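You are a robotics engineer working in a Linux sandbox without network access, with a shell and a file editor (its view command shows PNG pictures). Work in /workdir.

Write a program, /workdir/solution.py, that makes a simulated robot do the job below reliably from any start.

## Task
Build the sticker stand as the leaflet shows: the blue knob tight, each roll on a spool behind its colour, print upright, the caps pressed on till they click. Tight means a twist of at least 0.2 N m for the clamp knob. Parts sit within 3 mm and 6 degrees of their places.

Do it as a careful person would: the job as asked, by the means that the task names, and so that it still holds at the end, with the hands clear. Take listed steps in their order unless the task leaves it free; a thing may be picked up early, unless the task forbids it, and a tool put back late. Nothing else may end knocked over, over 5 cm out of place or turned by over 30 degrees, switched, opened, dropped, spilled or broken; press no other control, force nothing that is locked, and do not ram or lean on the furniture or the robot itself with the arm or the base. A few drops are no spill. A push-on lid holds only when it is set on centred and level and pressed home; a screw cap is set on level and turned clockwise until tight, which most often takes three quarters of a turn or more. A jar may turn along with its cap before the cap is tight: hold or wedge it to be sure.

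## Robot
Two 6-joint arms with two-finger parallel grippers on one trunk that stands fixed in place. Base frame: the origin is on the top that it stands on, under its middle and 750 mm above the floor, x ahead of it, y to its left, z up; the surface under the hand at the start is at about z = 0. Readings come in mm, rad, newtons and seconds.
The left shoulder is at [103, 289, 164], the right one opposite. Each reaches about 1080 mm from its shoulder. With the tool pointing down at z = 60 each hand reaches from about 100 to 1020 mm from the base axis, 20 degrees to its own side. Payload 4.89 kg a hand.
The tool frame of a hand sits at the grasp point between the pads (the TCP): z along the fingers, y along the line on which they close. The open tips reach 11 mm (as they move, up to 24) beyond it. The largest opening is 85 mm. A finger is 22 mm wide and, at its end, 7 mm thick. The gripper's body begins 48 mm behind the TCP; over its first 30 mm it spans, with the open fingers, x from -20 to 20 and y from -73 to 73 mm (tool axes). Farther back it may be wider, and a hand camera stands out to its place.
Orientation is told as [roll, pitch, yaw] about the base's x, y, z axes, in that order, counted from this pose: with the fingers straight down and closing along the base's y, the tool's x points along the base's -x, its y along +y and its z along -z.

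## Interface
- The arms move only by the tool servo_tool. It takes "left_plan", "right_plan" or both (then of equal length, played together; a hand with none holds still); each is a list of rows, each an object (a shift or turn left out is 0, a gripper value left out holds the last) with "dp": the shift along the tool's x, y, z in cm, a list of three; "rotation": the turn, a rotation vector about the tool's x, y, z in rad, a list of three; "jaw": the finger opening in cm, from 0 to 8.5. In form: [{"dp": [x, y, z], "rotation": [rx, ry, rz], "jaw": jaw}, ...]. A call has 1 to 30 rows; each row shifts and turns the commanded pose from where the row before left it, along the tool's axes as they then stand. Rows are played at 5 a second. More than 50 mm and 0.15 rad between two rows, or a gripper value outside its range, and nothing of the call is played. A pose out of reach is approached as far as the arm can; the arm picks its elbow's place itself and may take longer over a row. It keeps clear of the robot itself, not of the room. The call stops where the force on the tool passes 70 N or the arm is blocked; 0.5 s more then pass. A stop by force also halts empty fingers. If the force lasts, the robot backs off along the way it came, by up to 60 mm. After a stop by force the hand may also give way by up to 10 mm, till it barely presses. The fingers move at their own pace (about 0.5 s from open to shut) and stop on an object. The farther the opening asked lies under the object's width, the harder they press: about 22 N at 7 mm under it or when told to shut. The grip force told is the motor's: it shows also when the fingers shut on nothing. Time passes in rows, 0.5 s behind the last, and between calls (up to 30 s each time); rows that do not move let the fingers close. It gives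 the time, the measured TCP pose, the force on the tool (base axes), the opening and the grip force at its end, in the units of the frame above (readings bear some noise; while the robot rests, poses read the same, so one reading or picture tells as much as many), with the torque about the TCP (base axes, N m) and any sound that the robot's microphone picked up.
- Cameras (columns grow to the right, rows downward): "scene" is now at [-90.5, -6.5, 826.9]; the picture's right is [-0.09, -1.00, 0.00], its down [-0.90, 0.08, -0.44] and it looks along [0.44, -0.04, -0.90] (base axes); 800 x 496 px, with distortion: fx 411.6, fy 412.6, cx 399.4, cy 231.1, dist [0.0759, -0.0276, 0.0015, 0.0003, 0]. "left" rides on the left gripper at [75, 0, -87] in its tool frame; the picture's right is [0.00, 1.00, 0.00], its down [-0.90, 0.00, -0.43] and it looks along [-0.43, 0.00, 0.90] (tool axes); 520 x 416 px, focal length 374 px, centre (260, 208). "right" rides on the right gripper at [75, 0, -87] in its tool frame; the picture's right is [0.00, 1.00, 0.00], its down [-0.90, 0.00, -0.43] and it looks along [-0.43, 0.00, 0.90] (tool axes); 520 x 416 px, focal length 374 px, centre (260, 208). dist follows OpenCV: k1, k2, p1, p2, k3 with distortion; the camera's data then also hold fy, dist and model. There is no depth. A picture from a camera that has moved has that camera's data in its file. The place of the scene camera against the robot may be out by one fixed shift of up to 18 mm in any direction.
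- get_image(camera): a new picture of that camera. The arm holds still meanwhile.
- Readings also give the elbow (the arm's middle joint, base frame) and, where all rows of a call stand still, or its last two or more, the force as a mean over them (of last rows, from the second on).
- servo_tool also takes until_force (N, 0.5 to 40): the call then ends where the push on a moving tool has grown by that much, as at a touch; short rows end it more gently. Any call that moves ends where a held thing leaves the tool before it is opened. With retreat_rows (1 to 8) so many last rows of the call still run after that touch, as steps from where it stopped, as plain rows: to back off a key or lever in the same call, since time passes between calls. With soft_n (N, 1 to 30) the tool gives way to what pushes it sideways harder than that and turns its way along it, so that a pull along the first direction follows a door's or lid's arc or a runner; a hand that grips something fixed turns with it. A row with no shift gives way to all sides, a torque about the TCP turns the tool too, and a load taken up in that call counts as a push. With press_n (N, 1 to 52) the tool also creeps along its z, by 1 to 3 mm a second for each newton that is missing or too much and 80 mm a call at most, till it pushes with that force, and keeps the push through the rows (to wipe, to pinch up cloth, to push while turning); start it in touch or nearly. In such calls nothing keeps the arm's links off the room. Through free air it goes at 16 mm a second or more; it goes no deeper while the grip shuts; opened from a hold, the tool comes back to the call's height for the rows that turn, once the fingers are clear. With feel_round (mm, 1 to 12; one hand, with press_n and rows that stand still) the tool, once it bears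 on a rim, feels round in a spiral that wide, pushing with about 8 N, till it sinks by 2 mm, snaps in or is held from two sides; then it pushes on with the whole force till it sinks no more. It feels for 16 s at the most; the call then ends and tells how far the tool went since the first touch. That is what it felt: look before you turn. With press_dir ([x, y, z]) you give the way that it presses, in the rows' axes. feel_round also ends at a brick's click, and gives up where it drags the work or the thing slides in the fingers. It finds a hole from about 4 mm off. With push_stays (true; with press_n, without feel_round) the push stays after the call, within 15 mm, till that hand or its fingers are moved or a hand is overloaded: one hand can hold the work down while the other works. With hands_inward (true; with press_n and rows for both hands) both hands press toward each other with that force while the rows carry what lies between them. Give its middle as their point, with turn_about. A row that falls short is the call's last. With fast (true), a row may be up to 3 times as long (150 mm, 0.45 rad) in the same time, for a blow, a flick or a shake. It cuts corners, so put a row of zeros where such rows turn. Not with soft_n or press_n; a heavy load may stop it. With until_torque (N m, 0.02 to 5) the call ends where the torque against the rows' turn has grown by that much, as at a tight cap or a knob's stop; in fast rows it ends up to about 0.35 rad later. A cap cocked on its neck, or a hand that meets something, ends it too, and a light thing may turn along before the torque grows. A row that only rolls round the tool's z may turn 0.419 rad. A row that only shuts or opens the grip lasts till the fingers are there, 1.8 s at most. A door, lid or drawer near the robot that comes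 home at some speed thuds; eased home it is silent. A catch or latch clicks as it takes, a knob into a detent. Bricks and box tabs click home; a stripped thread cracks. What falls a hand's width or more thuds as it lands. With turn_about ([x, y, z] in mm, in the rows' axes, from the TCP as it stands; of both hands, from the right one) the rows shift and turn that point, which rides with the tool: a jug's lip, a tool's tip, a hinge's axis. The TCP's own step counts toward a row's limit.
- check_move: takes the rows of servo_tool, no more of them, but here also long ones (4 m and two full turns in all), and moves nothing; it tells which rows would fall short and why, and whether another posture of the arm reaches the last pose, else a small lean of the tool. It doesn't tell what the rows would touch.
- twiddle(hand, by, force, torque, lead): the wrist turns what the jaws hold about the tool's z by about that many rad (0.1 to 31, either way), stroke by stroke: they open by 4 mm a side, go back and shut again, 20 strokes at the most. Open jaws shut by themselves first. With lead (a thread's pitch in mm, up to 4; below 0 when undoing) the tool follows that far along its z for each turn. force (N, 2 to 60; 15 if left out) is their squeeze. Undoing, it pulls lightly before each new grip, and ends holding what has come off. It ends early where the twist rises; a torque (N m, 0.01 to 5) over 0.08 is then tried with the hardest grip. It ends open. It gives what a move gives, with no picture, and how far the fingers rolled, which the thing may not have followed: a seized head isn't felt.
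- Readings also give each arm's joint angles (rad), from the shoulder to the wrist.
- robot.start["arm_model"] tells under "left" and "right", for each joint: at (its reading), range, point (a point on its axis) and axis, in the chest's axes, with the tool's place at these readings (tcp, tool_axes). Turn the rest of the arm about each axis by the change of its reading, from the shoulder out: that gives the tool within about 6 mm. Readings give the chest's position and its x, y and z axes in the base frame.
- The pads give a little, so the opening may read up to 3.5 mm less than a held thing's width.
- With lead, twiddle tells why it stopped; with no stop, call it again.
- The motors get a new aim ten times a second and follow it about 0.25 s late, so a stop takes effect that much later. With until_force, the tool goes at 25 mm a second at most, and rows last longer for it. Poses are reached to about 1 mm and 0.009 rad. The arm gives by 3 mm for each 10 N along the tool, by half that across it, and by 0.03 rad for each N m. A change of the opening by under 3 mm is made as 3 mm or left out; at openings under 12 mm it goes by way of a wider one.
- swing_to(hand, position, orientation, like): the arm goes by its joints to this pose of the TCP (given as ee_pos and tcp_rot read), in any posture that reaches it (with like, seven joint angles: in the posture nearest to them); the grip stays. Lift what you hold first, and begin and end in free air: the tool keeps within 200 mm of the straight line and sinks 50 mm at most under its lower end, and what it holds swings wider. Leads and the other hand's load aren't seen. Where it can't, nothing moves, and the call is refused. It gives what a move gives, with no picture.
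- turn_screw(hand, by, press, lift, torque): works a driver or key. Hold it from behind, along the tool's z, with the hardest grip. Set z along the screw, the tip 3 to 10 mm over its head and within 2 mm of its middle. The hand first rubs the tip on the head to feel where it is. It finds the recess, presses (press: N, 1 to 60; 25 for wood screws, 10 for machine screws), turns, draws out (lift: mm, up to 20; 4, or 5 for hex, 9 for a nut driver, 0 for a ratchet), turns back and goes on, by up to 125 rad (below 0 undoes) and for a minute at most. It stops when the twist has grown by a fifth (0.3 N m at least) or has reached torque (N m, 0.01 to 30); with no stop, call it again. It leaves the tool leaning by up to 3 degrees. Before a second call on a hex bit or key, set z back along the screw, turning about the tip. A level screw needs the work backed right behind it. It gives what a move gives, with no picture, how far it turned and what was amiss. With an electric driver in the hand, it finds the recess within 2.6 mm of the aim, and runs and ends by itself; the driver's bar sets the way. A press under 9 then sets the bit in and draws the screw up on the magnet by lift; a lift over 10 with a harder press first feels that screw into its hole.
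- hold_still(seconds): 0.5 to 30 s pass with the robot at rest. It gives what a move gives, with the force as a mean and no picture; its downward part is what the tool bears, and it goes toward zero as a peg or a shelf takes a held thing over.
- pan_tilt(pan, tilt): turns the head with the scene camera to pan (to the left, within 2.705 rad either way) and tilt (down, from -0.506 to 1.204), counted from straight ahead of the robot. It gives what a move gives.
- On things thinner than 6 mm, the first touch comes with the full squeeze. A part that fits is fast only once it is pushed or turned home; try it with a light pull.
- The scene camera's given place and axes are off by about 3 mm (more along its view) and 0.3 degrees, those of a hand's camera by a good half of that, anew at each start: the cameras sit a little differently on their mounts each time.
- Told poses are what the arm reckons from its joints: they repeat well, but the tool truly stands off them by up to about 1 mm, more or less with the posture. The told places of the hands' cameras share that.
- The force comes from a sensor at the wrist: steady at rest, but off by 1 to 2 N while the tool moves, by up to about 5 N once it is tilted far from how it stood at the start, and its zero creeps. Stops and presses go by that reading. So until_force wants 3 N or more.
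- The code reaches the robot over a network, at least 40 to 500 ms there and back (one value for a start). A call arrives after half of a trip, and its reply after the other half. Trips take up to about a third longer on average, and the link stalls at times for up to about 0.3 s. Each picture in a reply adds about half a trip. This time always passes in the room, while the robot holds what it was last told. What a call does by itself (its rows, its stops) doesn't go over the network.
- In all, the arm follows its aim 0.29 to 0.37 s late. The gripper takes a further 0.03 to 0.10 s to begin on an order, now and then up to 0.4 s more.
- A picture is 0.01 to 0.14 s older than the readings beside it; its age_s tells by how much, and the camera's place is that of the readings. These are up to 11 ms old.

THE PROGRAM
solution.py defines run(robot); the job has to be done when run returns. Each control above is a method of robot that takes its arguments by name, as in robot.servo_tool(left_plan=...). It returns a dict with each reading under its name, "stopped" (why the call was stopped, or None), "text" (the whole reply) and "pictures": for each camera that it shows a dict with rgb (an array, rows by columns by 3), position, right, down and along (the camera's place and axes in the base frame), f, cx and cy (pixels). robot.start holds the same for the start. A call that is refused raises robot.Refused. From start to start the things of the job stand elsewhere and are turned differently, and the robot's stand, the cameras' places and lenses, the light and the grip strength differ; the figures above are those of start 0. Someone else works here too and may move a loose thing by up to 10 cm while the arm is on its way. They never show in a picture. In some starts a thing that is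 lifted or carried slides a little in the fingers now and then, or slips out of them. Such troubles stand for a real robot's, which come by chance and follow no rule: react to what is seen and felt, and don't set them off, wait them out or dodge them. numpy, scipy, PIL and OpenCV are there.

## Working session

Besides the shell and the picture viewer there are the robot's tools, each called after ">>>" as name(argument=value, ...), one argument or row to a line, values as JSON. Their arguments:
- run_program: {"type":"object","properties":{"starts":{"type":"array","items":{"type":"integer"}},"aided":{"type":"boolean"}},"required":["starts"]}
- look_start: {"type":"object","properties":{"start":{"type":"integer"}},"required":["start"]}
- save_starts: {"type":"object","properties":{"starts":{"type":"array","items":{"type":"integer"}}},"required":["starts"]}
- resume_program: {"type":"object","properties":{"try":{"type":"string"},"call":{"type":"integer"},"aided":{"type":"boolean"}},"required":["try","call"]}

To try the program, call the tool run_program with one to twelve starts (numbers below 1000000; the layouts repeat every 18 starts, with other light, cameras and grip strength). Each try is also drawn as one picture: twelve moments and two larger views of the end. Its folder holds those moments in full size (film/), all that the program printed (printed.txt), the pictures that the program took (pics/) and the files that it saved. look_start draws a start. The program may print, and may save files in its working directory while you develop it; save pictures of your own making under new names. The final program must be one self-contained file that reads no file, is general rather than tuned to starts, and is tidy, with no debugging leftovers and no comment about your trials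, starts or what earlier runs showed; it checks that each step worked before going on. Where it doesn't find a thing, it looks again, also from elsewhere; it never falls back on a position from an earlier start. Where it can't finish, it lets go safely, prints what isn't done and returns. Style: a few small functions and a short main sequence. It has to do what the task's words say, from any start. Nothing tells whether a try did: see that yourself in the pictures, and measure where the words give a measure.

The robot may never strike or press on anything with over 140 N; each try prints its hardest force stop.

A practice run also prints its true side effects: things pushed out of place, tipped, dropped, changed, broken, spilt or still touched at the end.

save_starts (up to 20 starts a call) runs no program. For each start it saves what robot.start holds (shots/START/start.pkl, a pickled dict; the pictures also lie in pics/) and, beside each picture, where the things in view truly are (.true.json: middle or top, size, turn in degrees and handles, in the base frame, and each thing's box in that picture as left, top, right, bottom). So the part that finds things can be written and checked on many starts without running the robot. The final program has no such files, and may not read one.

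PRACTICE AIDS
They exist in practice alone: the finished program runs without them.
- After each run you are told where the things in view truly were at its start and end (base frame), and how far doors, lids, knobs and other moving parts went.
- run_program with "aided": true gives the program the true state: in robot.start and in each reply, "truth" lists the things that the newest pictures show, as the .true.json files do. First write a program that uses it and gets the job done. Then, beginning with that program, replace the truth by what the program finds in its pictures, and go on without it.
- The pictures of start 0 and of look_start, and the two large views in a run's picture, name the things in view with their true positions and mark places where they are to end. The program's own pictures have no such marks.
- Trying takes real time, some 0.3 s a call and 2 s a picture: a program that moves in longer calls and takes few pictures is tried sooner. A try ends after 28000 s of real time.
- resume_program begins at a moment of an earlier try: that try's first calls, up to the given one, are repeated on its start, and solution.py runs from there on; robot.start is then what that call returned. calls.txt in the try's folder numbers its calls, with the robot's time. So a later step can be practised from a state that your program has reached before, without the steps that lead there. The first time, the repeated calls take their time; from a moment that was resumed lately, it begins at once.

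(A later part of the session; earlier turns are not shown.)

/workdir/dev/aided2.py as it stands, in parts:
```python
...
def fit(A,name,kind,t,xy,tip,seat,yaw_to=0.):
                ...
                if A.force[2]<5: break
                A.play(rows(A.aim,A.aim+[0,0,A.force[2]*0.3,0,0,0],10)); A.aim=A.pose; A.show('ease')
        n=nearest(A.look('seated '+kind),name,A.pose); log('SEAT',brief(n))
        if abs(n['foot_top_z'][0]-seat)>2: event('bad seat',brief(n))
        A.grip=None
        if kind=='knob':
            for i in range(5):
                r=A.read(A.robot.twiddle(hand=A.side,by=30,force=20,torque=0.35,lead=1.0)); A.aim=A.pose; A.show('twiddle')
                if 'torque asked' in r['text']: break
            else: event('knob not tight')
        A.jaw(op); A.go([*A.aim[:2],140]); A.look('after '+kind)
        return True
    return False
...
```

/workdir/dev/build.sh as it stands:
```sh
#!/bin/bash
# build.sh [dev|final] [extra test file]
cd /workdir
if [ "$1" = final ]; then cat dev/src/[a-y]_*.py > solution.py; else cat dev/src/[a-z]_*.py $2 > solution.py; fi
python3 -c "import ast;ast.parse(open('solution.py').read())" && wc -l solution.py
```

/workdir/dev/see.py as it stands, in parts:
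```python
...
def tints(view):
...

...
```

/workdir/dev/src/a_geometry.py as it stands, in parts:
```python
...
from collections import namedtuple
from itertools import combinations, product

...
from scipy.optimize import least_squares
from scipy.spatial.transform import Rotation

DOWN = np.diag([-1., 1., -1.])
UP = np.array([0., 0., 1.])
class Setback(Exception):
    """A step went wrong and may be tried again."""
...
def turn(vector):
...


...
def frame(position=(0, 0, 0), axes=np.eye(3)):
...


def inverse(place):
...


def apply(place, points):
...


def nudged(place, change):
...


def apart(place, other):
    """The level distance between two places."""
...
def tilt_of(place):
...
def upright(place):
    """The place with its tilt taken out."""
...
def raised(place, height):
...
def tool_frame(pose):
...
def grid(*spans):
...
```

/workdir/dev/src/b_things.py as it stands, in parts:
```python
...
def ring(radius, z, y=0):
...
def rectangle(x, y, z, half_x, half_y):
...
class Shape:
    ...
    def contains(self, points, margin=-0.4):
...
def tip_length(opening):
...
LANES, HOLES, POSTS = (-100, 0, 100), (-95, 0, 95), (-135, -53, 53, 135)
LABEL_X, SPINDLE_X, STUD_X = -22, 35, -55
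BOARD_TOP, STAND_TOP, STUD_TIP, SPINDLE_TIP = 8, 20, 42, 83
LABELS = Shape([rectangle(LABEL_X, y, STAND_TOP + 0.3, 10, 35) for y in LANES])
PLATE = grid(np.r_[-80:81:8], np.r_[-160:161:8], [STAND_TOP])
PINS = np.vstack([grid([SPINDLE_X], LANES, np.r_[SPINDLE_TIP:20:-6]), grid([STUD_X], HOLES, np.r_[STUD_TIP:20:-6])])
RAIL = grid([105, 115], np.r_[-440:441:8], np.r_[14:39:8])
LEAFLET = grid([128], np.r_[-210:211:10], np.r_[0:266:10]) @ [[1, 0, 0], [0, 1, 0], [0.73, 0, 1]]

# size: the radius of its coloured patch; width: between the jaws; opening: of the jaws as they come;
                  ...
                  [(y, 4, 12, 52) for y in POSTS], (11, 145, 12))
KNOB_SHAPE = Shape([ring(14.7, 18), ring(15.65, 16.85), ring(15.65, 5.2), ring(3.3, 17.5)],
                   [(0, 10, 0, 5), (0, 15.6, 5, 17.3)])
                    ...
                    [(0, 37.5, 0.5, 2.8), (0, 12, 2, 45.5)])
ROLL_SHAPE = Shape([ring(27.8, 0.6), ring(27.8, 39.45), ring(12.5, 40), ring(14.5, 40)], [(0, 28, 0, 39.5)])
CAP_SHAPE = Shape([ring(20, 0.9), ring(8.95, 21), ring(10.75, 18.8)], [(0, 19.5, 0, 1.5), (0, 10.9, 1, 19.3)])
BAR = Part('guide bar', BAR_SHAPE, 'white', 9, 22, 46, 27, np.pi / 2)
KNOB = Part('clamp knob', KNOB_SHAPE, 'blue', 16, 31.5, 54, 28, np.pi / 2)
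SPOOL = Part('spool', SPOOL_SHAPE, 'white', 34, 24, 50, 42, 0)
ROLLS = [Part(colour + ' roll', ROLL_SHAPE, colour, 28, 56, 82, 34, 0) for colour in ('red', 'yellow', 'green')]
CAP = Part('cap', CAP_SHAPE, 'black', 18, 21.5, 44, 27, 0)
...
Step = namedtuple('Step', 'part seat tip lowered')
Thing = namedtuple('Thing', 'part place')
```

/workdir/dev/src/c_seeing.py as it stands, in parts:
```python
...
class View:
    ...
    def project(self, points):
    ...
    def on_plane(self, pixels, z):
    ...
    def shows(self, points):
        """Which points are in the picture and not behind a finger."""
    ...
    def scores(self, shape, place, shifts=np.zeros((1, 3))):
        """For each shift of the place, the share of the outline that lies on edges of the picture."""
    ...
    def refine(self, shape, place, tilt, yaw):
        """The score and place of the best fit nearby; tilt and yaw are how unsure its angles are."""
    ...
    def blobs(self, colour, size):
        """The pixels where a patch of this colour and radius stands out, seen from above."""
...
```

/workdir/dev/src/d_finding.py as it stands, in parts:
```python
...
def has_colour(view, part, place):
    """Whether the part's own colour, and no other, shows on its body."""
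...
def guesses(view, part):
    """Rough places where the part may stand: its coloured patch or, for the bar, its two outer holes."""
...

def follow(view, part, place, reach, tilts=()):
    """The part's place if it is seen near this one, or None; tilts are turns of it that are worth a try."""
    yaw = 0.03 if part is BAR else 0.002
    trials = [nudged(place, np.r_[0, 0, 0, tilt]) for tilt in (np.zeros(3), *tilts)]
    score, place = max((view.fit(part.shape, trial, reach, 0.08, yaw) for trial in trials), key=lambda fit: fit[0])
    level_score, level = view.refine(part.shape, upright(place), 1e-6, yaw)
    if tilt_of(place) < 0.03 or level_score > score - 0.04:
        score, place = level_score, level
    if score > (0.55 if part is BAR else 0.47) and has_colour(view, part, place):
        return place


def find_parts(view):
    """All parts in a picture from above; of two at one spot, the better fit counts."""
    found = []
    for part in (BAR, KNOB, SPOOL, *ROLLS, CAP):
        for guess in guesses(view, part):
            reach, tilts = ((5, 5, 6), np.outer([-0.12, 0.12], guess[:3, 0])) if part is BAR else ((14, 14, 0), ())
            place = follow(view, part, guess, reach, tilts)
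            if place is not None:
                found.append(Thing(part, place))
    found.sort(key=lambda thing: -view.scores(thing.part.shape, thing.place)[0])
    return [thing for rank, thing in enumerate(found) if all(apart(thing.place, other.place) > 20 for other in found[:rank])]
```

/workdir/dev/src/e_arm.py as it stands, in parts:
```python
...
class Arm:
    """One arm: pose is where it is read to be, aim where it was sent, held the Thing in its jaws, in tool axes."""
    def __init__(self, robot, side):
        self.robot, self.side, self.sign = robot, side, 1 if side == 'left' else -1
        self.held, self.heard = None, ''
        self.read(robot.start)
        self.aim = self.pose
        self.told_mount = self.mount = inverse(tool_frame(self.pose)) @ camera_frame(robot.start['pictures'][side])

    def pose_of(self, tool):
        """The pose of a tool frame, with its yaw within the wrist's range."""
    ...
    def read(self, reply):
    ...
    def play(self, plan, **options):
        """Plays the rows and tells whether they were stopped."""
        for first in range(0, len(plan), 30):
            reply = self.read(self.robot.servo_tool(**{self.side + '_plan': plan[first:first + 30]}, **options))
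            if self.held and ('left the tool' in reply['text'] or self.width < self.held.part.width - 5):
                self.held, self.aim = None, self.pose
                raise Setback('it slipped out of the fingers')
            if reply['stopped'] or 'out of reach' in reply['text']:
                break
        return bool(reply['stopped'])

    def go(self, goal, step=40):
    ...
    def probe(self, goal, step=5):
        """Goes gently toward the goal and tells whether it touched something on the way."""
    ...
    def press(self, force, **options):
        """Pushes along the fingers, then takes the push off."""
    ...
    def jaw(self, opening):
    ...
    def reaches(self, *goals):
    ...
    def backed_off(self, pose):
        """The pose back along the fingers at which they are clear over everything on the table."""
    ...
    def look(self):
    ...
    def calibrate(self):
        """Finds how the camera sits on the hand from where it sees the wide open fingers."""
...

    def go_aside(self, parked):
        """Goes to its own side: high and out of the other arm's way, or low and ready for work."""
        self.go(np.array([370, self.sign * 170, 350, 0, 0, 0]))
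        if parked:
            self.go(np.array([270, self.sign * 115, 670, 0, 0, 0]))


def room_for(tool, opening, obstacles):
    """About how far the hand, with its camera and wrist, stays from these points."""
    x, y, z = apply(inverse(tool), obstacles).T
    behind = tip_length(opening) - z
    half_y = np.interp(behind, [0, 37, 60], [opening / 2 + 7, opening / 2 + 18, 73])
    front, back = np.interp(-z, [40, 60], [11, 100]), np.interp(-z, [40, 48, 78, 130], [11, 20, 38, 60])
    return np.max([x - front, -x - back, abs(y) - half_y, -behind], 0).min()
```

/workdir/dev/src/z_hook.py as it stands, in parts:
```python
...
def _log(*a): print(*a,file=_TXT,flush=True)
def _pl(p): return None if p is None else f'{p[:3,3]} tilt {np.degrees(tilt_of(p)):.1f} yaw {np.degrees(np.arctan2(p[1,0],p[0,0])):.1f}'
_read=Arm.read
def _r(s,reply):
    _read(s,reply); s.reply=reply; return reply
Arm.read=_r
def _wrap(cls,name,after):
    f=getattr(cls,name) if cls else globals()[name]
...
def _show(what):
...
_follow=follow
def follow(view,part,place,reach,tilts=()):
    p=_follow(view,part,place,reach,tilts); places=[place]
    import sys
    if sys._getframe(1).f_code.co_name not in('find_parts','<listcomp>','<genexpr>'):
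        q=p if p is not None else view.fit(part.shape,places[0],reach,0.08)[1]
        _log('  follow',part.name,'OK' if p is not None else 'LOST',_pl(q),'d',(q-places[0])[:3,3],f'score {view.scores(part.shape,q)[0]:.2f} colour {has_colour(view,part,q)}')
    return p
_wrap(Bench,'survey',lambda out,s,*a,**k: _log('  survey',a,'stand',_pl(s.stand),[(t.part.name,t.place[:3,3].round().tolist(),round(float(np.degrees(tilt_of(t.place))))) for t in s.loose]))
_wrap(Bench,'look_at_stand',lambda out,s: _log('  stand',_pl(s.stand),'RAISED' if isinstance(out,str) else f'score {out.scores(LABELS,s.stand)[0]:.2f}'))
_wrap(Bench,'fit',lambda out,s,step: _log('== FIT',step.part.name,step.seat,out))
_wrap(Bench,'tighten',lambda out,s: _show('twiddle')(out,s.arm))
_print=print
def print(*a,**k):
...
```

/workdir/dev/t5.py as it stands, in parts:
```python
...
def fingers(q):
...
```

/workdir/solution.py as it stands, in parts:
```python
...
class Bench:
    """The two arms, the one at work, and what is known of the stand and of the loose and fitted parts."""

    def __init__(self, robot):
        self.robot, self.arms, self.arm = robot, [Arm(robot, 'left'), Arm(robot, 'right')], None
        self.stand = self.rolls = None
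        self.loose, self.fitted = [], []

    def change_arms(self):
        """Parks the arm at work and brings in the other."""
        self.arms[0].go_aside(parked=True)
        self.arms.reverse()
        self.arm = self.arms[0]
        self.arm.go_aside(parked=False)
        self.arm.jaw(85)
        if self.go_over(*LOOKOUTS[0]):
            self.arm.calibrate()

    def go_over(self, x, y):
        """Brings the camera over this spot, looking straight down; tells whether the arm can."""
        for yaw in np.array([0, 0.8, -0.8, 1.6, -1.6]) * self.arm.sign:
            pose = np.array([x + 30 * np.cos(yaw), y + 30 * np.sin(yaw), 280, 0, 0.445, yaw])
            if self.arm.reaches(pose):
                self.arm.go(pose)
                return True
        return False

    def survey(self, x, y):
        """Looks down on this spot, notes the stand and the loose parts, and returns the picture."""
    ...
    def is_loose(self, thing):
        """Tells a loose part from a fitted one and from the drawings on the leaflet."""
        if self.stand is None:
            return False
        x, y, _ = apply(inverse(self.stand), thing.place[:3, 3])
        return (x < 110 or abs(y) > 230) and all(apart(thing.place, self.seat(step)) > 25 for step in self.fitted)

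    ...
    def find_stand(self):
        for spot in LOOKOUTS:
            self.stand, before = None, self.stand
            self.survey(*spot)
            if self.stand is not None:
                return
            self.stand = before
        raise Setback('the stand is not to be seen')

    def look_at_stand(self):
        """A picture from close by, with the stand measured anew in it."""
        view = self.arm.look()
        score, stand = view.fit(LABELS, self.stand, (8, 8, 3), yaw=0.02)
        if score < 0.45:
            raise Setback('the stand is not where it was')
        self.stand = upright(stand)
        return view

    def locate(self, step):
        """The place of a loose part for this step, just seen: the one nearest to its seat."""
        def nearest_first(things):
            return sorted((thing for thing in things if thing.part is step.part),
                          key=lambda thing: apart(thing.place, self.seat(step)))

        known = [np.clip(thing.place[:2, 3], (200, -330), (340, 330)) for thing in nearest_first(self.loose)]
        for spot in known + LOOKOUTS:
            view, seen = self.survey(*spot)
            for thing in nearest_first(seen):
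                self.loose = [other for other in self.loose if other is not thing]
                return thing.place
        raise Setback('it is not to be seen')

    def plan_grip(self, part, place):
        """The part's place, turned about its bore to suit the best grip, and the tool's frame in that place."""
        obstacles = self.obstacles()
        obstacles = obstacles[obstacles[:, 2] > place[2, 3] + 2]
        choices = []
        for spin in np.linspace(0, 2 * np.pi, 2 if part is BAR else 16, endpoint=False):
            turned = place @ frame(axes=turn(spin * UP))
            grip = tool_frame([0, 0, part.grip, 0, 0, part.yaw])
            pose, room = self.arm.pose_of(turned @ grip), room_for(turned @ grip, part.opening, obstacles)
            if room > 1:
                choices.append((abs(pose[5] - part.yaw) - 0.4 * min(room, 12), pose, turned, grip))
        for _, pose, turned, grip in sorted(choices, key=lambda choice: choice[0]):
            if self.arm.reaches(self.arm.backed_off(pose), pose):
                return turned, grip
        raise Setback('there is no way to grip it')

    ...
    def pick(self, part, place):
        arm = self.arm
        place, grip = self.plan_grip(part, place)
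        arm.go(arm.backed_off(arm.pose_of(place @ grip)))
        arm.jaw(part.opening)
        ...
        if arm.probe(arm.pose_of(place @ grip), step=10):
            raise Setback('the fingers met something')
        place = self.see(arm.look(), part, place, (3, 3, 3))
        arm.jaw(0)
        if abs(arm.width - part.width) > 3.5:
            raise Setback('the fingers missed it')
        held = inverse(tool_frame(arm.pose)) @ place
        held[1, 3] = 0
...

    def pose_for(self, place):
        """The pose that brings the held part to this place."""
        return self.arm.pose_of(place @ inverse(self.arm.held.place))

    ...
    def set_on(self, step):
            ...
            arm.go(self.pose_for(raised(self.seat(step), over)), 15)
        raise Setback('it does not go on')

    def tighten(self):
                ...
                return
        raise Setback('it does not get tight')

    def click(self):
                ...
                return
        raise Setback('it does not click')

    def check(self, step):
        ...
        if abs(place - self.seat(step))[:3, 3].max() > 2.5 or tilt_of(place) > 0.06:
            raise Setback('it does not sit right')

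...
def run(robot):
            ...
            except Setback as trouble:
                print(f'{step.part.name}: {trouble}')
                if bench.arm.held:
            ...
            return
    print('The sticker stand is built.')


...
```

View /tmp/m.png

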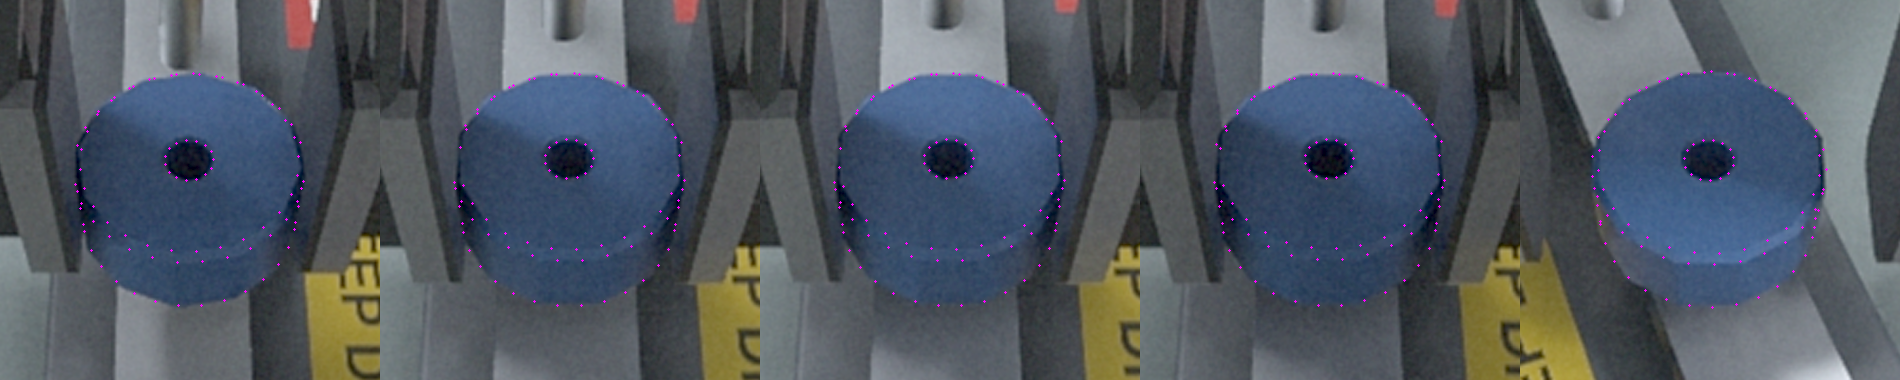

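```bash
cd /workdir/dev/src && python3 - <<'E'
s=open('b_things.py').read()
s=s.replace("ring(3.3, 17.5)],","ring(3.3, 17.5), ring(10, 0)],")
s=s.replace("ring(12.5, 40), ring(14.5, 40)], [(0, 28, 0, 39.5)])","*(ring(r, z) for r in (12.5, 14.5) for z in (0, 40))],\n                   [(0, 28, 0.4, 39.5)])")
s=s.replace("RAIL = grid([105, 115], np.r_[-440:441:8], np.r_[14:39:8])\n","""RAIL = grid([105, 115], np.r_[-440:441:8], np.r_[14:39:8])
BOARD_EDGE = rectangle(-25, 0, BOARD_TOP, 140, 440)[:, :3]
""")
s=s.replace("Thing = namedtuple('Thing', 'part place')\n","""Thing = namedtuple('Thing', 'part place')
""")
open('b_things.py','w').write(s)

s=open('d_finding.py').read()
i=s.index('def follow')
s=s[:i]+'''def follow(view, part, place, reach, tilts=()):
    """The part's place if it is seen near this one, or None; tilts are turns of it that are worth a try."""
    yaw = 0.05 if part is BAR or tilt_of(place) > 0.3 else 0.002
    trials = [nudged(place, np.r_[0, 0, 0, tilt]) for tilt in (np.zeros(3), *tilts)]
    score, place = max((view.fit(part.shape, trial, reach, 0.08, yaw) for trial in trials), key=lambda fit: fit[0])
    level_score, level = view.refine(part.shape, upright(place), 1e-6, yaw)
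    if tilt_of(place) < 0.03 or tilt_of(place) < 0.3 and level_score > score - 0.04:
        score, place = level_score, level
    return place if score > (0.55 if part is BAR else 0.47) else None


def tilts_about(place):
    """Small turns either way about the x and y axes of a place."""
    return 0.11 * np.vstack([place[:3, :2].T, -place[:3, :2].T])


def likeness(view, part, place):
    """How like the part's silhouette a patch of its colour is near this place, and the place shifted on to that patch."""
    rims = [view.project(apply(place, np.vstack([ring(radius, low), ring(radius, high)])[:, :3]))
            for _, radius, low, high in part.shape.drums]
    middle, half = view.project(apply(place, part.shape.body.mean(0))), int(1.5 * part.size + 8)
    mask = np.zeros((2 * half + 1, 2 * half + 1), np.float32)
    for rim in rims:
        cv2.fillConvexPoly(mask, cv2.convexHull(np.int32(np.rint(rim - middle + half))), 1)
    patch = cv2.getRectSubPix(view.tints[part.colour], (2 * half + 31, 2 * half + 31), tuple(middle))
    _, match, _, best = cv2.minMaxLoc(cv2.matchTemplate(patch, mask, cv2.TM_CCOEFF_NORMED))
    start, end = view.on_plane([middle, middle + best - 15], apply(place, part.shape.body.mean(0))[2])
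    return match, frame(end - start) @ place


def toppled_guesses(view, part):
    """Places that suit the silhouettes of parts which do not stand on their foot."""
    headings = np.linspace(0, 2 * np.pi, 24, endpoint=False)
    turns = [turn(heading * UP) @ turn([0, tilt, 0]) for tilt in (0.5, 1.05, np.pi / 2, 2.05) for heading in headings]
    for pixel in view.blobs(part.colour, 0.8 * part.size):
        matches = []
        for axes in [*turns, DOWN]:
            body = part.shape.body @ axes.T
            middle = view.on_plane(pixel, BOARD_TOP + 4 + body[:, 2].mean() - body[:, 2].min())
            matches.append(likeness(view, part, frame(middle - body.mean(0), axes)))
        yield from (place for match, place in sorted(matches, key=lambda match: -match[0])[:8] if match > 0.6)


def find_parts(view, toppled=None):
    """All standing parts in a picture from above, and the toppled ones of one kind; at one spot the best fit counts."""
    found = [Thing(BAR, follow(view, BAR, guess, (5, 5, 6), tilts_about(guess))) for guess in guesses(view, BAR)]
    found += [Thing(part, follow(view, part, guess, (14, 14, 0)))
              for part in (KNOB, SPOOL, *ROLLS, CAP) for guess in guesses(view, part)]
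    if toppled not in (None, BAR):
        found += [Thing(toppled, follow(view, toppled, guess, (3, 3, 0))) for guess in toppled_guesses(view, toppled)]
    found = [thing for thing in found if thing.place is not None and has_colour(view, *thing)]
    found.sort(key=lambda thing: -view.scores(thing.part.shape, thing.place)[0])
    return [thing for rank, thing in enumerate(found) if not any(overlap(thing, other) for other in found[:rank])]


def overlap(thing, other):
    """Whether two things lie at one spot."""
    middles = [apply(place, part.shape.body.mean(0))[:2] for part, place in (thing, other)]
    return np.linalg.norm(middles[0] - middles[1]) < 22


'''
open('d_finding.py','w').write(s)

s=open('e_arm.py').read()
s=s.replace("self.held, self.heard = None, ''","self.held, self.held_width, self.heard = None, 0, ''")
s=s.replace("self.width < self.held.part.width - 5","self.width < self.held_width - 4")
i=s.index('def room_for')
s=s[:i]+'''# ---------------------------------------------------------------- choosing grips

# place: of the part, turned about its bore to suit; tool: the tool's frame in that place; width: between the jaws.
Grip = namedtuple('Grip', 'place tool width opening')
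LEAN_LIMITS = (-0.5, 1.05)


def room_for(tool, opening, obstacles):
    """About how far the hand, with its camera and wrist, stays from these points."""
    x, y, z = apply(inverse(tool), obstacles).T
    behind = tip_length(opening) - z
    half_y = np.interp(behind, [0, 37, 60], [opening / 2 + 7, opening / 2 + 18, 73])
    front, back = np.interp(-z, [40, 60], [11, 100]), np.interp(-z, [40, 48, 78, 130], [11, 20, 38, 60])
    return np.max([x - front, -x - back, abs(y) - half_y, -behind], 0).min(initial=np.inf)


def slant_of(held):
    """The lean of the hand at which a part held like this stands upright."""
    return np.arctan2(held[0, 2], -held[2, 2])


def straight_grips(part, place):
    """Grips along the bore, fit for setting the part on."""
    tool = tool_frame([0, 0, part.grip, 0, 0, part.yaw])
    for spin in np.linspace(0, 2 * np.pi, 2 if part is BAR else 16, endpoint=False):
        if tilt_of(place) < 0.5:
            yield Grip(place @ frame(axes=turn(spin * UP)), tool, part.width, part.opening)


def slanted_grips(part, place):
    """Grips across a drum with the finger tips, fit for standing the part up somewhere else."""
    body = apply(place, part.shape.body)
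    ground = apply(place, part.shape.edges[:, :3])[:, 2].min()
    yaws = np.linspace(0, 2 * np.pi, 2 if abs(place[2, 2]) < 0.95 else 16, endpoint=False)
    yaws += np.arctan2(place[1, 2], place[0, 2])
    for (y, radius, low, high), yaw, lean in product(part.shape.drums, yaws, (-0.5, -0.25, 0, 0.25, 0.5)):
        pinch, width = apply(place, [0, y, (low + high) / 2]), 2 * radius
        depth = min(10, (pinch[2] - ground - 3 - 11 * abs(np.sin(lean))) / np.cos(lean))
        tool = tool_frame([*pinch, 0, lean, yaw]) @ frame([0, 0, depth - tip_length(width)])
        wider = body[abs(apply(inverse(tool), body)[:, 1]) > radius + 2]
        if depth > 4 and room_for(tool, width, wider) > 0:
            yield Grip(place, inverse(place) @ tool, width, min(85, width + 22))


'''
open('e_arm.py','w').write(s)
E
cat > f_job.py <<'E'
# ---------------------------------------------------------------- the job

LOOKOUTS = [(270, 0), (270, 270), (270, -270), (170, 150), (170, -150), (340, 380), (340, -380), (170, 380), (170, -380)]


class Bench:
    """The two arms, the one at work, and what is known of the stand and of the loose and fitted parts."""

    def __init__(self, robot):
        self.robot, self.arm, self.idle_arm = robot, Arm(robot, 'left'), Arm(robot, 'right')
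        self.stand, self.rolls, self.loose, self.fitted = None, None, [], []

    def change_arms(self):
        """Parks the arm at work and brings in the other."""
        self.arm.go_aside(parked=True)
        self.arm, self.idle_arm = self.idle_arm, self.arm
        self.arm.go_aside(parked=False)
        self.arm.jaw(85)
        if self.arm.go_over(*LOOKOUTS[0]):
            self.arm.calibrate()

    def seat(self, step):
        return self.stand @ frame(step.seat)

    def fitted_things(self):
        return [Thing(step.part, self.seat(step)) for step in self.fitted]

    def obstacles(self, but=None):
        """Points all over everything on the table, but for one thing."""
        things = [thing for thing in self.loose if not (but and overlap(thing, but))] + self.fitted_things()
        return np.vstack([apply(self.stand, np.vstack([PLATE, PINS, RAIL, BOARD_EDGE, LEAFLET])),
                          *(apply(place, part.shape.body) for part, place in things)])

    def is_loose(self, thing):
        """Tells a loose part from a fitted one and from the drawings on the leaflet."""
        x, y, _ = apply(inverse(self.stand), thing.place[:3, 3])
        return (x < 110 or abs(y) > 230) and not any(overlap(thing, other) for other in self.fitted_things())

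    def find_stand(self):
        for spot in LOOKOUTS:
            found = self.arm.go_over(*spot) and find_stand(self.arm.look())
            if found:
                self.stand, self.rolls = found
                return
        raise Setback('the stand is not to be seen')

    def survey(self, spot, toppled=None):
        """Looks down on this spot, notes the loose parts there and returns them."""
        if not self.arm.go_over(*spot):
            return []
        view = self.arm.look()
        seen = [thing for thing in find_parts(view, toppled) if self.is_loose(thing)]
        hidden = [thing for thing in self.loose if not view.shows(apply(thing.place, thing.part.shape.body)).all()]
        self.loose = seen + [thing for thing in hidden if not any(overlap(thing, other) for other in seen)]
        return seen

    def locate(self, step, lost_at=None):
        """The place of a loose part for this step, just seen; of several, the one nearest to the seat."""
        def places(things):
            return sorted((place for part, place in things if part is step.part), key=lambda p: apart(p, self.seat(step)))

        spots = ([] if lost_at is None else [lost_at]) + [place[:2, 3] for place in places(self.loose)]
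        for spot in [*(np.clip(spot, (200, -330), (340, 330)) for spot in spots), *LOOKOUTS]:
            for place in places(self.survey(spot, None if lost_at is None else step.part)):
                return place
        raise Setback('it is not to be seen')

    def look_at_stand(self):
        """A picture from close by, with the stand measured anew in it."""
        view = self.arm.look()
        score, stand = view.fit(LABELS, self.stand, (8, 8, 3), yaw=0.02)
        if score < 0.45:
            raise Setback('the stand is not where it was')
        self.stand = upright(stand)
        return view

    def look_at_seat(self, step):
        """The place of the part on this step's pin, or None if none is on it."""
        self.arm.go(np.r_[self.seat(step)[:2, 3], 150, 0, 0, step.part.yaw])
        view = self.look_at_stand()
        place = follow(view, step.part, raised(self.seat(step), 4), (3, 3, 10))
        if place is not None and apart(place, self.seat(step)) < 3 and has_colour(view, step.part, place):
            return place

    def choose_grip(self, part, place):
        """The best grip that has room and is within reach, or None."""
        obstacles = self.obstacles(but=Thing(part, place))
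        obstacles = obstacles[obstacles[:, 2] > apply(place, part.shape.edges[:, :3])[:, 2].min() + 3]
        for grips in (straight_grips, slanted_grips):
            choices = []
            for grip in grips(part, place):
                tool, slant = grip.place @ grip.tool, slant_of(inverse(grip.tool))
                pose, room = self.arm.pose_of(tool), room_for(tool, grip.opening, obstacles)
                awkward = 0.3 * abs(pose[5] - part.yaw) + abs(slant) + 5 * abs(slant - np.clip(slant, *LEAN_LIMITS))
                if room > 1:
                    choices.append((awkward - 0.12 * min(room, 12), pose, grip))
            for _, pose, grip in sorted(choices, key=lambda choice: choice[0])[:40]:
                if self.arm.reaches(self.arm.backed_off(pose), pose):
                    return grip

    def approach(self, part, place):
        """Brings the hand in line with the best grip and returns that."""
        grip = self.choose_grip(part, place)
        if not grip:
            raise Setback('there is no way to grip it')
        self.arm.go(self.arm.backed_off(self.arm.pose_of(grip.place @ grip.tool)))
        return grip

    def see(self, view, part, place, reach, tilts=()):
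        place = follow(view, part, place, reach, tilts)
        if place is None:
            raise Setback('it is not where it was')
        return place

    def pick(self, part, place):
        """Grips the part, looking at it again from over it and once more with the fingers round it."""
        arm = self.arm
        place = self.approach(part, place).place
        grip = self.approach(part, self.see(arm.look(), part, place, (8, 8, 12), tilts_about(place)))
        arm.jaw(grip.opening)
        if arm.probe(arm.pose_of(grip.place @ grip.tool), step=10):
            raise Setback('the fingers met something')
        place = self.see(arm.look(), part, grip.place, (3, 3, 3))
        arm.jaw(0)
        if abs(arm.width - grip.width) > 3.5:
            raise Setback('the fingers missed it')
        held = inverse(tool_frame(arm.pose)) @ place
        held[1, 3] = inverse(grip.tool)[1, 3]
        arm.held, arm.held_width = Thing(part, held), arm.width
        self.loose = [thing for thing in self.loose if not overlap(thing, Thing(part, place))]

    def see_held(self, view):
        """The place of the held part in this picture; it may have slid in the fingers."""
        part, held = self.arm.held
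        place = self.see(view, part, view.tool @ held, (5, 5, 6), tilts_about(view.tool))
        self.arm.held = Thing(part, inverse(view.tool) @ place)
        return place

    def pose_for(self, place):
        """The pose that brings the held part to this place."""
        return self.arm.pose_of(place @ inverse(self.arm.held.place))

    def carry(self, goal, height):
        """Up to this height, across, and down to the goal."""
        self.arm.go(np.r_[self.arm.aim[:2], height, self.arm.aim[3:]], 25)
        self.arm.go(np.r_[goal[:2], height, goal[3:]], 25)
        self.arm.go(goal, 15)

    def clear_height(self, goal):
        """The height of the hand at which the held part passes over all that is on the way to the goal."""
        (part, held), obstacles = self.arm.held, self.obstacles()
        height = max(self.arm.aim[2] + 15, goal[2])
        for pose in np.linspace(self.arm.aim, goal, 30):
            place = tool_frame(pose) @ held
            beneath = part.shape.contains(apply(inverse(upright(place)), obstacles) * [1, 1, 0], 24)
            height = max(height, obstacles[beneath, 2].max(initial=0) + 12 + pose[2] - place[2, 3])
        return height

    def lower(self, step):
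        """Lowers the held part on its pin, feeling round for it if need be; tells whether it is seen to be down."""
        for feel in (False, False, True, False):
            if feel:
                self.arm.press(12, feel_round=3)
            else:
                depth = (tool_frame(self.arm.pose) @ self.arm.held.place - self.seat(step))[2, 3] + 4
                self.arm.probe(self.arm.aim - [0, 0, depth, 0, 0, 0], step=4)
            if (self.see_held(self.arm.look()) - self.stand)[2, 3] < step.lowered:
                return True
        return False

    def set_on(self, step):
        """Brings the held part over its pin, lines it up with the stand in one picture and lowers it."""
        over = step.tip + 6 - step.seat[2]
        self.check_grip()
        goal = self.pose_for(raised(self.seat(step), over))
        self.carry(goal, self.clear_height(goal))
        for _ in range(3):
            self.see_held(self.look_at_stand())
            self.check_grip()
            self.arm.go(self.pose_for(raised(self.seat(step), over - 3)))
            if self.lower(step):
                return
            self.arm.go(self.arm.aim + [0, 0, self.pose_for(raised(self.seat(step), over))[2] - self.arm.aim[2], 0, 0, 0], 15)
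        raise Setback('it does not go on')

    def check_grip(self):
        part, held = self.arm.held
        if tilt_of(frame(axes=DOWN) @ held) > (0.2 if part is BAR else 0.07):
            raise Setback('it has to be stood up and gripped anew')

    def tighten(self):
        """Turns the knob clockwise until the twist has risen well above what counts as tight."""
        self.arm.held = None
        for _ in range(6):
            reply = self.arm.read(self.robot.twiddle(hand=self.arm.side, by=30, force=20, torque=0.35, lead=1.0))
            self.arm.aim = self.arm.pose
            if 'torque asked' in reply['text']:
                return
            if self.arm.width < 20:
                break
        raise Setback('it does not get tight')

    def click(self):
        """Presses the cap until it is heard to snap on."""
        for force in (45, 52):
            self.arm.press(force)
            if 'snap' in self.arm.heard:
                return
        raise Setback('it does not click')

    def put_down(self):
        """Stands the held part on a free spot of the board, as upright as the hand can lean."""
        arm, (part, held), obstacles = self.arm, self.arm.held, self.obstacles()
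        lean, nearest = np.clip(slant_of(held), *LEAN_LIMITS), cKDTree(obstacles[:, :2])
        choices = []
        for x, y, yaw in grid(np.r_[-120:61:45], np.r_[-300:301:50], np.r_[0:8] * np.pi / 4):
            tool = tool_frame([0, 0, 0, 0, lean, yaw])
            edges = apply(tool @ held, part.shape.edges[:, :3])
            shift = apply(self.stand, [x, y, BOARD_TOP]) - [*edges.mean(0)[:2], edges[:, 2].min()]
            room = min(nearest.query((edges + shift)[:, :2])[0].min(),
                       room_for(frame(shift) @ tool, 85, obstacles[obstacles[:, 2] > BOARD_TOP + 3]))
            pose = arm.pose_of(frame(shift) @ tool)
            choices.append((np.linalg.norm((pose - arm.aim) * [1, 1, 0, 0, 0, 30]) - 20 * min(room, 30), room, pose))
        for _, room, pose in sorted(choices, key=lambda choice: choice[0])[:60]:
            if room > 5 and arm.reaches(np.r_[arm.aim[:2], 160, arm.aim[3:]], np.r_[pose[:2], 160, pose[3:]], pose):
                self.carry(pose + [0, 0, 25, 0, 0, 0], 160)
                arm.probe(pose - [0, 0, 12, 0, 0, 0], step=4)
                return
        raise Setback('there is no spot to put it down')

    def let_go(self):
        """Opens a little, draws back along the fingers and opens wide."""
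        self.arm.jaw(min(85, self.arm.width + 22) if self.arm.held or self.arm.width < 35 else self.arm.width)
        self.arm.go(self.arm.backed_off(self.arm.aim))
        self.arm.jaw(85)

    def fit(self, step, lost_at=None):
        """One go at a step; lost_at is where the hand was when the go before it failed."""
        part, seated = step.part, None
        if lost_at is not None:
            self.find_stand()
            seated = self.look_at_seat(step)
        place = self.locate(step, lost_at) if seated is None else seated
        if place[1, 3] * self.arm.sign > 170 or not self.choose_grip(part, place):
            self.change_arms()
            place = self.locate(step, lost_at) if seated is None else seated
        if seated is None:
            self.arm.heard = ''
        self.pick(part, place)
        if seated is None or not self.lower(step):
            self.set_on(step)
        if part is KNOB:
            self.tighten()
        if part is CAP:
            self.click()
        self.let_go()
        place = self.look_at_seat(step)
        if place is None or abs((place - self.seat(step))[2, 3]) > 2.5 or tilt_of(place) > 0.06:
            raise Setback('it does not sit right')
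        self.fitted.append(step)

    def do(self, step):
        """Does a step, starting it anew after each setback."""
        lost_at = None
        for _ in range(8):
            try:
                return self.fit(step, lost_at)
            except Setback as trouble:
                print(f'{step.part.name}: {trouble}')
                lost_at = self.free_hand()
        raise Setback(f'the {step.part.name} could not be fitted')

    def free_hand(self):
        """Puts down what is held and gets clear; returns where the hand let go."""
        with suppress(Setback):
            if self.arm.held:
                self.put_down()
        if self.arm.held:
            self.arm.probe(np.r_[self.arm.aim[:2], 10, self.arm.aim[3:]])
        spot = self.arm.pose[:2]
        self.let_go()
        return spot


def leaflet_steps(rolls):
    return [Step(BAR, (STUD_X, 0, 20), STUD_TIP, 22), Step(KNOB, (STUD_X, 0, 32), STUD_TIP, 39.5),
            *(Step(SPOOL, (SPINDLE_X, y, 23), SPINDLE_TIP, 25) for y in LANES),
            *(Step(roll, (SPINDLE_X, y, 27), SPINDLE_TIP, 29.5) for roll, y in zip(rolls[::-1], LANES[::-1])),
            *(Step(CAP, (SPINDLE_X, y, 71), SPINDLE_TIP, 80) for y in LANES[::-1])]


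def run(robot):
    bench = Bench(robot)
    try:
        bench.change_arms()
        bench.find_stand()
        for spot in LOOKOUTS[:3]:
            bench.survey(spot)
        for step in leaflet_steps(bench.rolls):
            bench.do(step)
        print('The sticker stand is built.')
    except Setback as trouble:
        print(f'Not finished: {trouble}.')
E
python3 - <<'E'
s=open('e_arm.py').read()
s=s.replace('''    def go_aside(self''','''    def go_over(self, x, y):
        """Brings the camera over this spot, looking straight down; tells whether the arm can."""
        for yaw in np.array([0, 0.8, -0.8, 1.6, -1.6]) * self.sign:
            pose = np.array([x + 30 * np.cos(yaw), y + 30 * np.sin(yaw), 280, 0, 0.445, yaw])
            if self.reaches(pose):
                self.go(pose)
                return True
        return False

    def go_aside(self''')
open('e_arm.py','w').write(s)
s=open('a_geometry.py').read()
s=s.replace("from itertools","from contextlib import suppress\nfrom itertools").replace("from scipy.spatial.transform","from scipy.spatial import cKDTree\nfrom scipy.spatial.transform")
open('a_geometry.py','w').write(s)
s=open('z_hook.py').read()
s=s.replace("lambda out,s,step: _log('== FIT'","lambda out,s,step,*a: _log('== FIT'")
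s=s.replace("_log('  survey',a,'stand',_pl(s.stand),[(t.part.name,t.place[:3,3].round().tolist(),round(float(np.degrees(tilt_of(t.place))))) for t in s.loose])","_log('  survey',np.array(a[0]),' '.join(f'{t.part.name[:5]}{t.place[:3,3].round().astype(int)}'+(f't{np.degrees(tilt_of(t.place)):.0f}' if tilt_of(t.place)>.01 else '') for t in s.loose))")
s=s.replace("_wrap(Bench,'tighten',lambda out,s: _show('twiddle')(out,s.arm))\n","")
s=s.replace("_read(s,reply); s.reply=reply; return reply","_read(s,reply); s.reply=reply\n    if 'fingers rolled' in reply.get('text',''): _show('twiddle')(None,s)\n    return reply")
s=s.replace(" colour {has_colour(view,part,q)}","")
open('z_hook.py','w').write(s)
E
../build.sh dev
```

```text
922 solution.py
```

>>> run_program(
  starts=[28,41],
)

```text
start 28: the program ran to its end; ended at 623 s after 321 calls; force stops 0; side effects: none; picture: runs/018_start28/film.png
truly, at the start (base frame, mm): roll spool middle [360.0, 200.0, 32.0], turned -90.0 degrees; red sticker roll middle [365.0, -370.0, 28.0], turned -90.0 degrees; roll spool middle [235.0, 205.0, 32.0], turned -90.0 degrees; yellow sticker roll middle [274.0, -276.0, 28.0], turned 73.0 degrees; roll spool middle [300.0, 310.0, 32.0], turned -90.0 degrees; green sticker roll middle [380.0, -275.0, 28.0], turned -90.0 degrees; guide bar middle [188.0, -40.0, 34.0], turned -90.0 degrees; spindle cap middle [200.0, -275.0, 19.0], turned -90.0 degrees; spindle cap middle [205.0, -350.0, 19.0], turned -90.0 degrees; spindle cap middle [280.0, -365.0, 19.0], turned -90.0 degrees; clamp knob middle [207.0, 275.0, 17.0], turned 17.0 degrees; leaflet middle [545.0, -40.0, 133.0], turned -90.0 degrees; sticker stand base middle [320.0, -40.0, 45.0], turned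 -90.0 degrees; sticker kit board middle [295.0, -40.0, 19.0], turned -90.0 degrees
truly, at the end (base frame, mm): roll spool middle [355.0, -141.0, 47.0], turned -90.0 degrees; red sticker roll middle [355.0, 60.0, 47.0], turned -90.0 degrees; roll spool middle [355.0, -40.0, 47.0], turned -90.0 degrees; yellow sticker roll middle [355.0, -41.0, 47.0], turned 73.0 degrees; roll spool middle [355.0, 60.0, 47.0], turned -90.0 degrees; green sticker roll middle [356.0, -141.0, 47.0], turned -90.0 degrees; guide bar middle [266.0, -41.0, 46.0], turned -90.0 degrees; spindle cap middle [355.0, 60.0, 81.0], turned -90.0 degrees; spindle cap middle [355.0, -140.0, 81.0], turned -69.0 degrees; spindle cap middle [355.0, -40.0, 81.0], turned -90.0 degrees; clamp knob middle [265.0, -40.0, 41.0], turned -111.0 degrees; sticker stand base middle [320.0, -40.0, 45.0], turned -90.0 degrees; sticker kit board middle [295.0, -40.0, 19.0], turned -90.0 degrees; leaflet middle [545.0, -40.0, 133.0], turned -90.0 degrees
The sticker stand is built.

start 41: the program ran to its end; ended at 623 s after 321 calls; force stops 0; side effects: none; picture: runs/018_start41/film.png
truly, at the start (base frame, mm): roll spool middle [360.0, 200.0, 32.0], turned -90.0 degrees; red sticker roll middle [365.0, -370.0, 28.0], turned -90.0 degrees; roll spool middle [235.0, 205.0, 32.0], turned -90.0 degrees; yellow sticker roll middle [285.0, -275.0, 28.0], turned -90.0 degrees; roll spool middle [300.0, 310.0, 32.0], turned -90.0 degrees; green sticker roll middle [380.0, -275.0, 28.0], turned -90.0 degrees; guide bar middle [133.0, 26.0, 32.0], turned 105.0 degrees; spindle cap middle [200.0, -275.0, 19.0], turned -90.0 degrees; spindle cap middle [205.0, -350.0, 19.0], turned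 -90.0 degrees; spindle cap middle [280.0, -365.0, 19.0], turned -90.0 degrees; clamp knob middle [215.0, 304.0, 17.0], turned -96.0 degrees; leaflet middle [549.0, -21.0, 133.0], turned -91.0 degrees; sticker stand base middle [320.0, -40.0, 45.0], turned -90.0 degrees; sticker kit board middle [295.0, -40.0, 19.0], turned -90.0 degrees
truly, at the end (base frame, mm): roll spool middle [355.0, -141.0, 47.0], turned -90.0 degrees; red sticker roll middle [355.0, 60.0, 47.0], turned -90.0 degrees; roll spool middle [355.0, -40.0, 47.0], turned -90.0 degrees; yellow sticker roll middle [355.0, -41.0, 47.0], turned -90.0 degrees; roll spool middle [355.0, 60.0, 47.0], turned -91.0 degrees; green sticker roll middle [356.0, -141.0, 47.0], turned -90.0 degrees; guide bar middle [265.0, -40.0, 46.0], turned 90.0 degrees; spindle cap middle [355.0, 60.0, 81.0], turned -90.0 degrees; spindle cap middle [355.0, -140.0, 81.0], turned -69.0 degrees; spindle cap middle [355.0, -40.0, 81.0], turned -89.0 degrees; clamp knob middle [265.0, -41.0, 41.0], turned 13.0 degrees; sticker stand base middle [320.0, -41.0, 45.0], turned -90.0 degrees; sticker kit board middle [295.0, -40.0, 19.0], turned -90.0 degrees; leaflet middle [549.0, -21.0, 133.0], turned -91.0 degrees
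The sticker stand is built.
```

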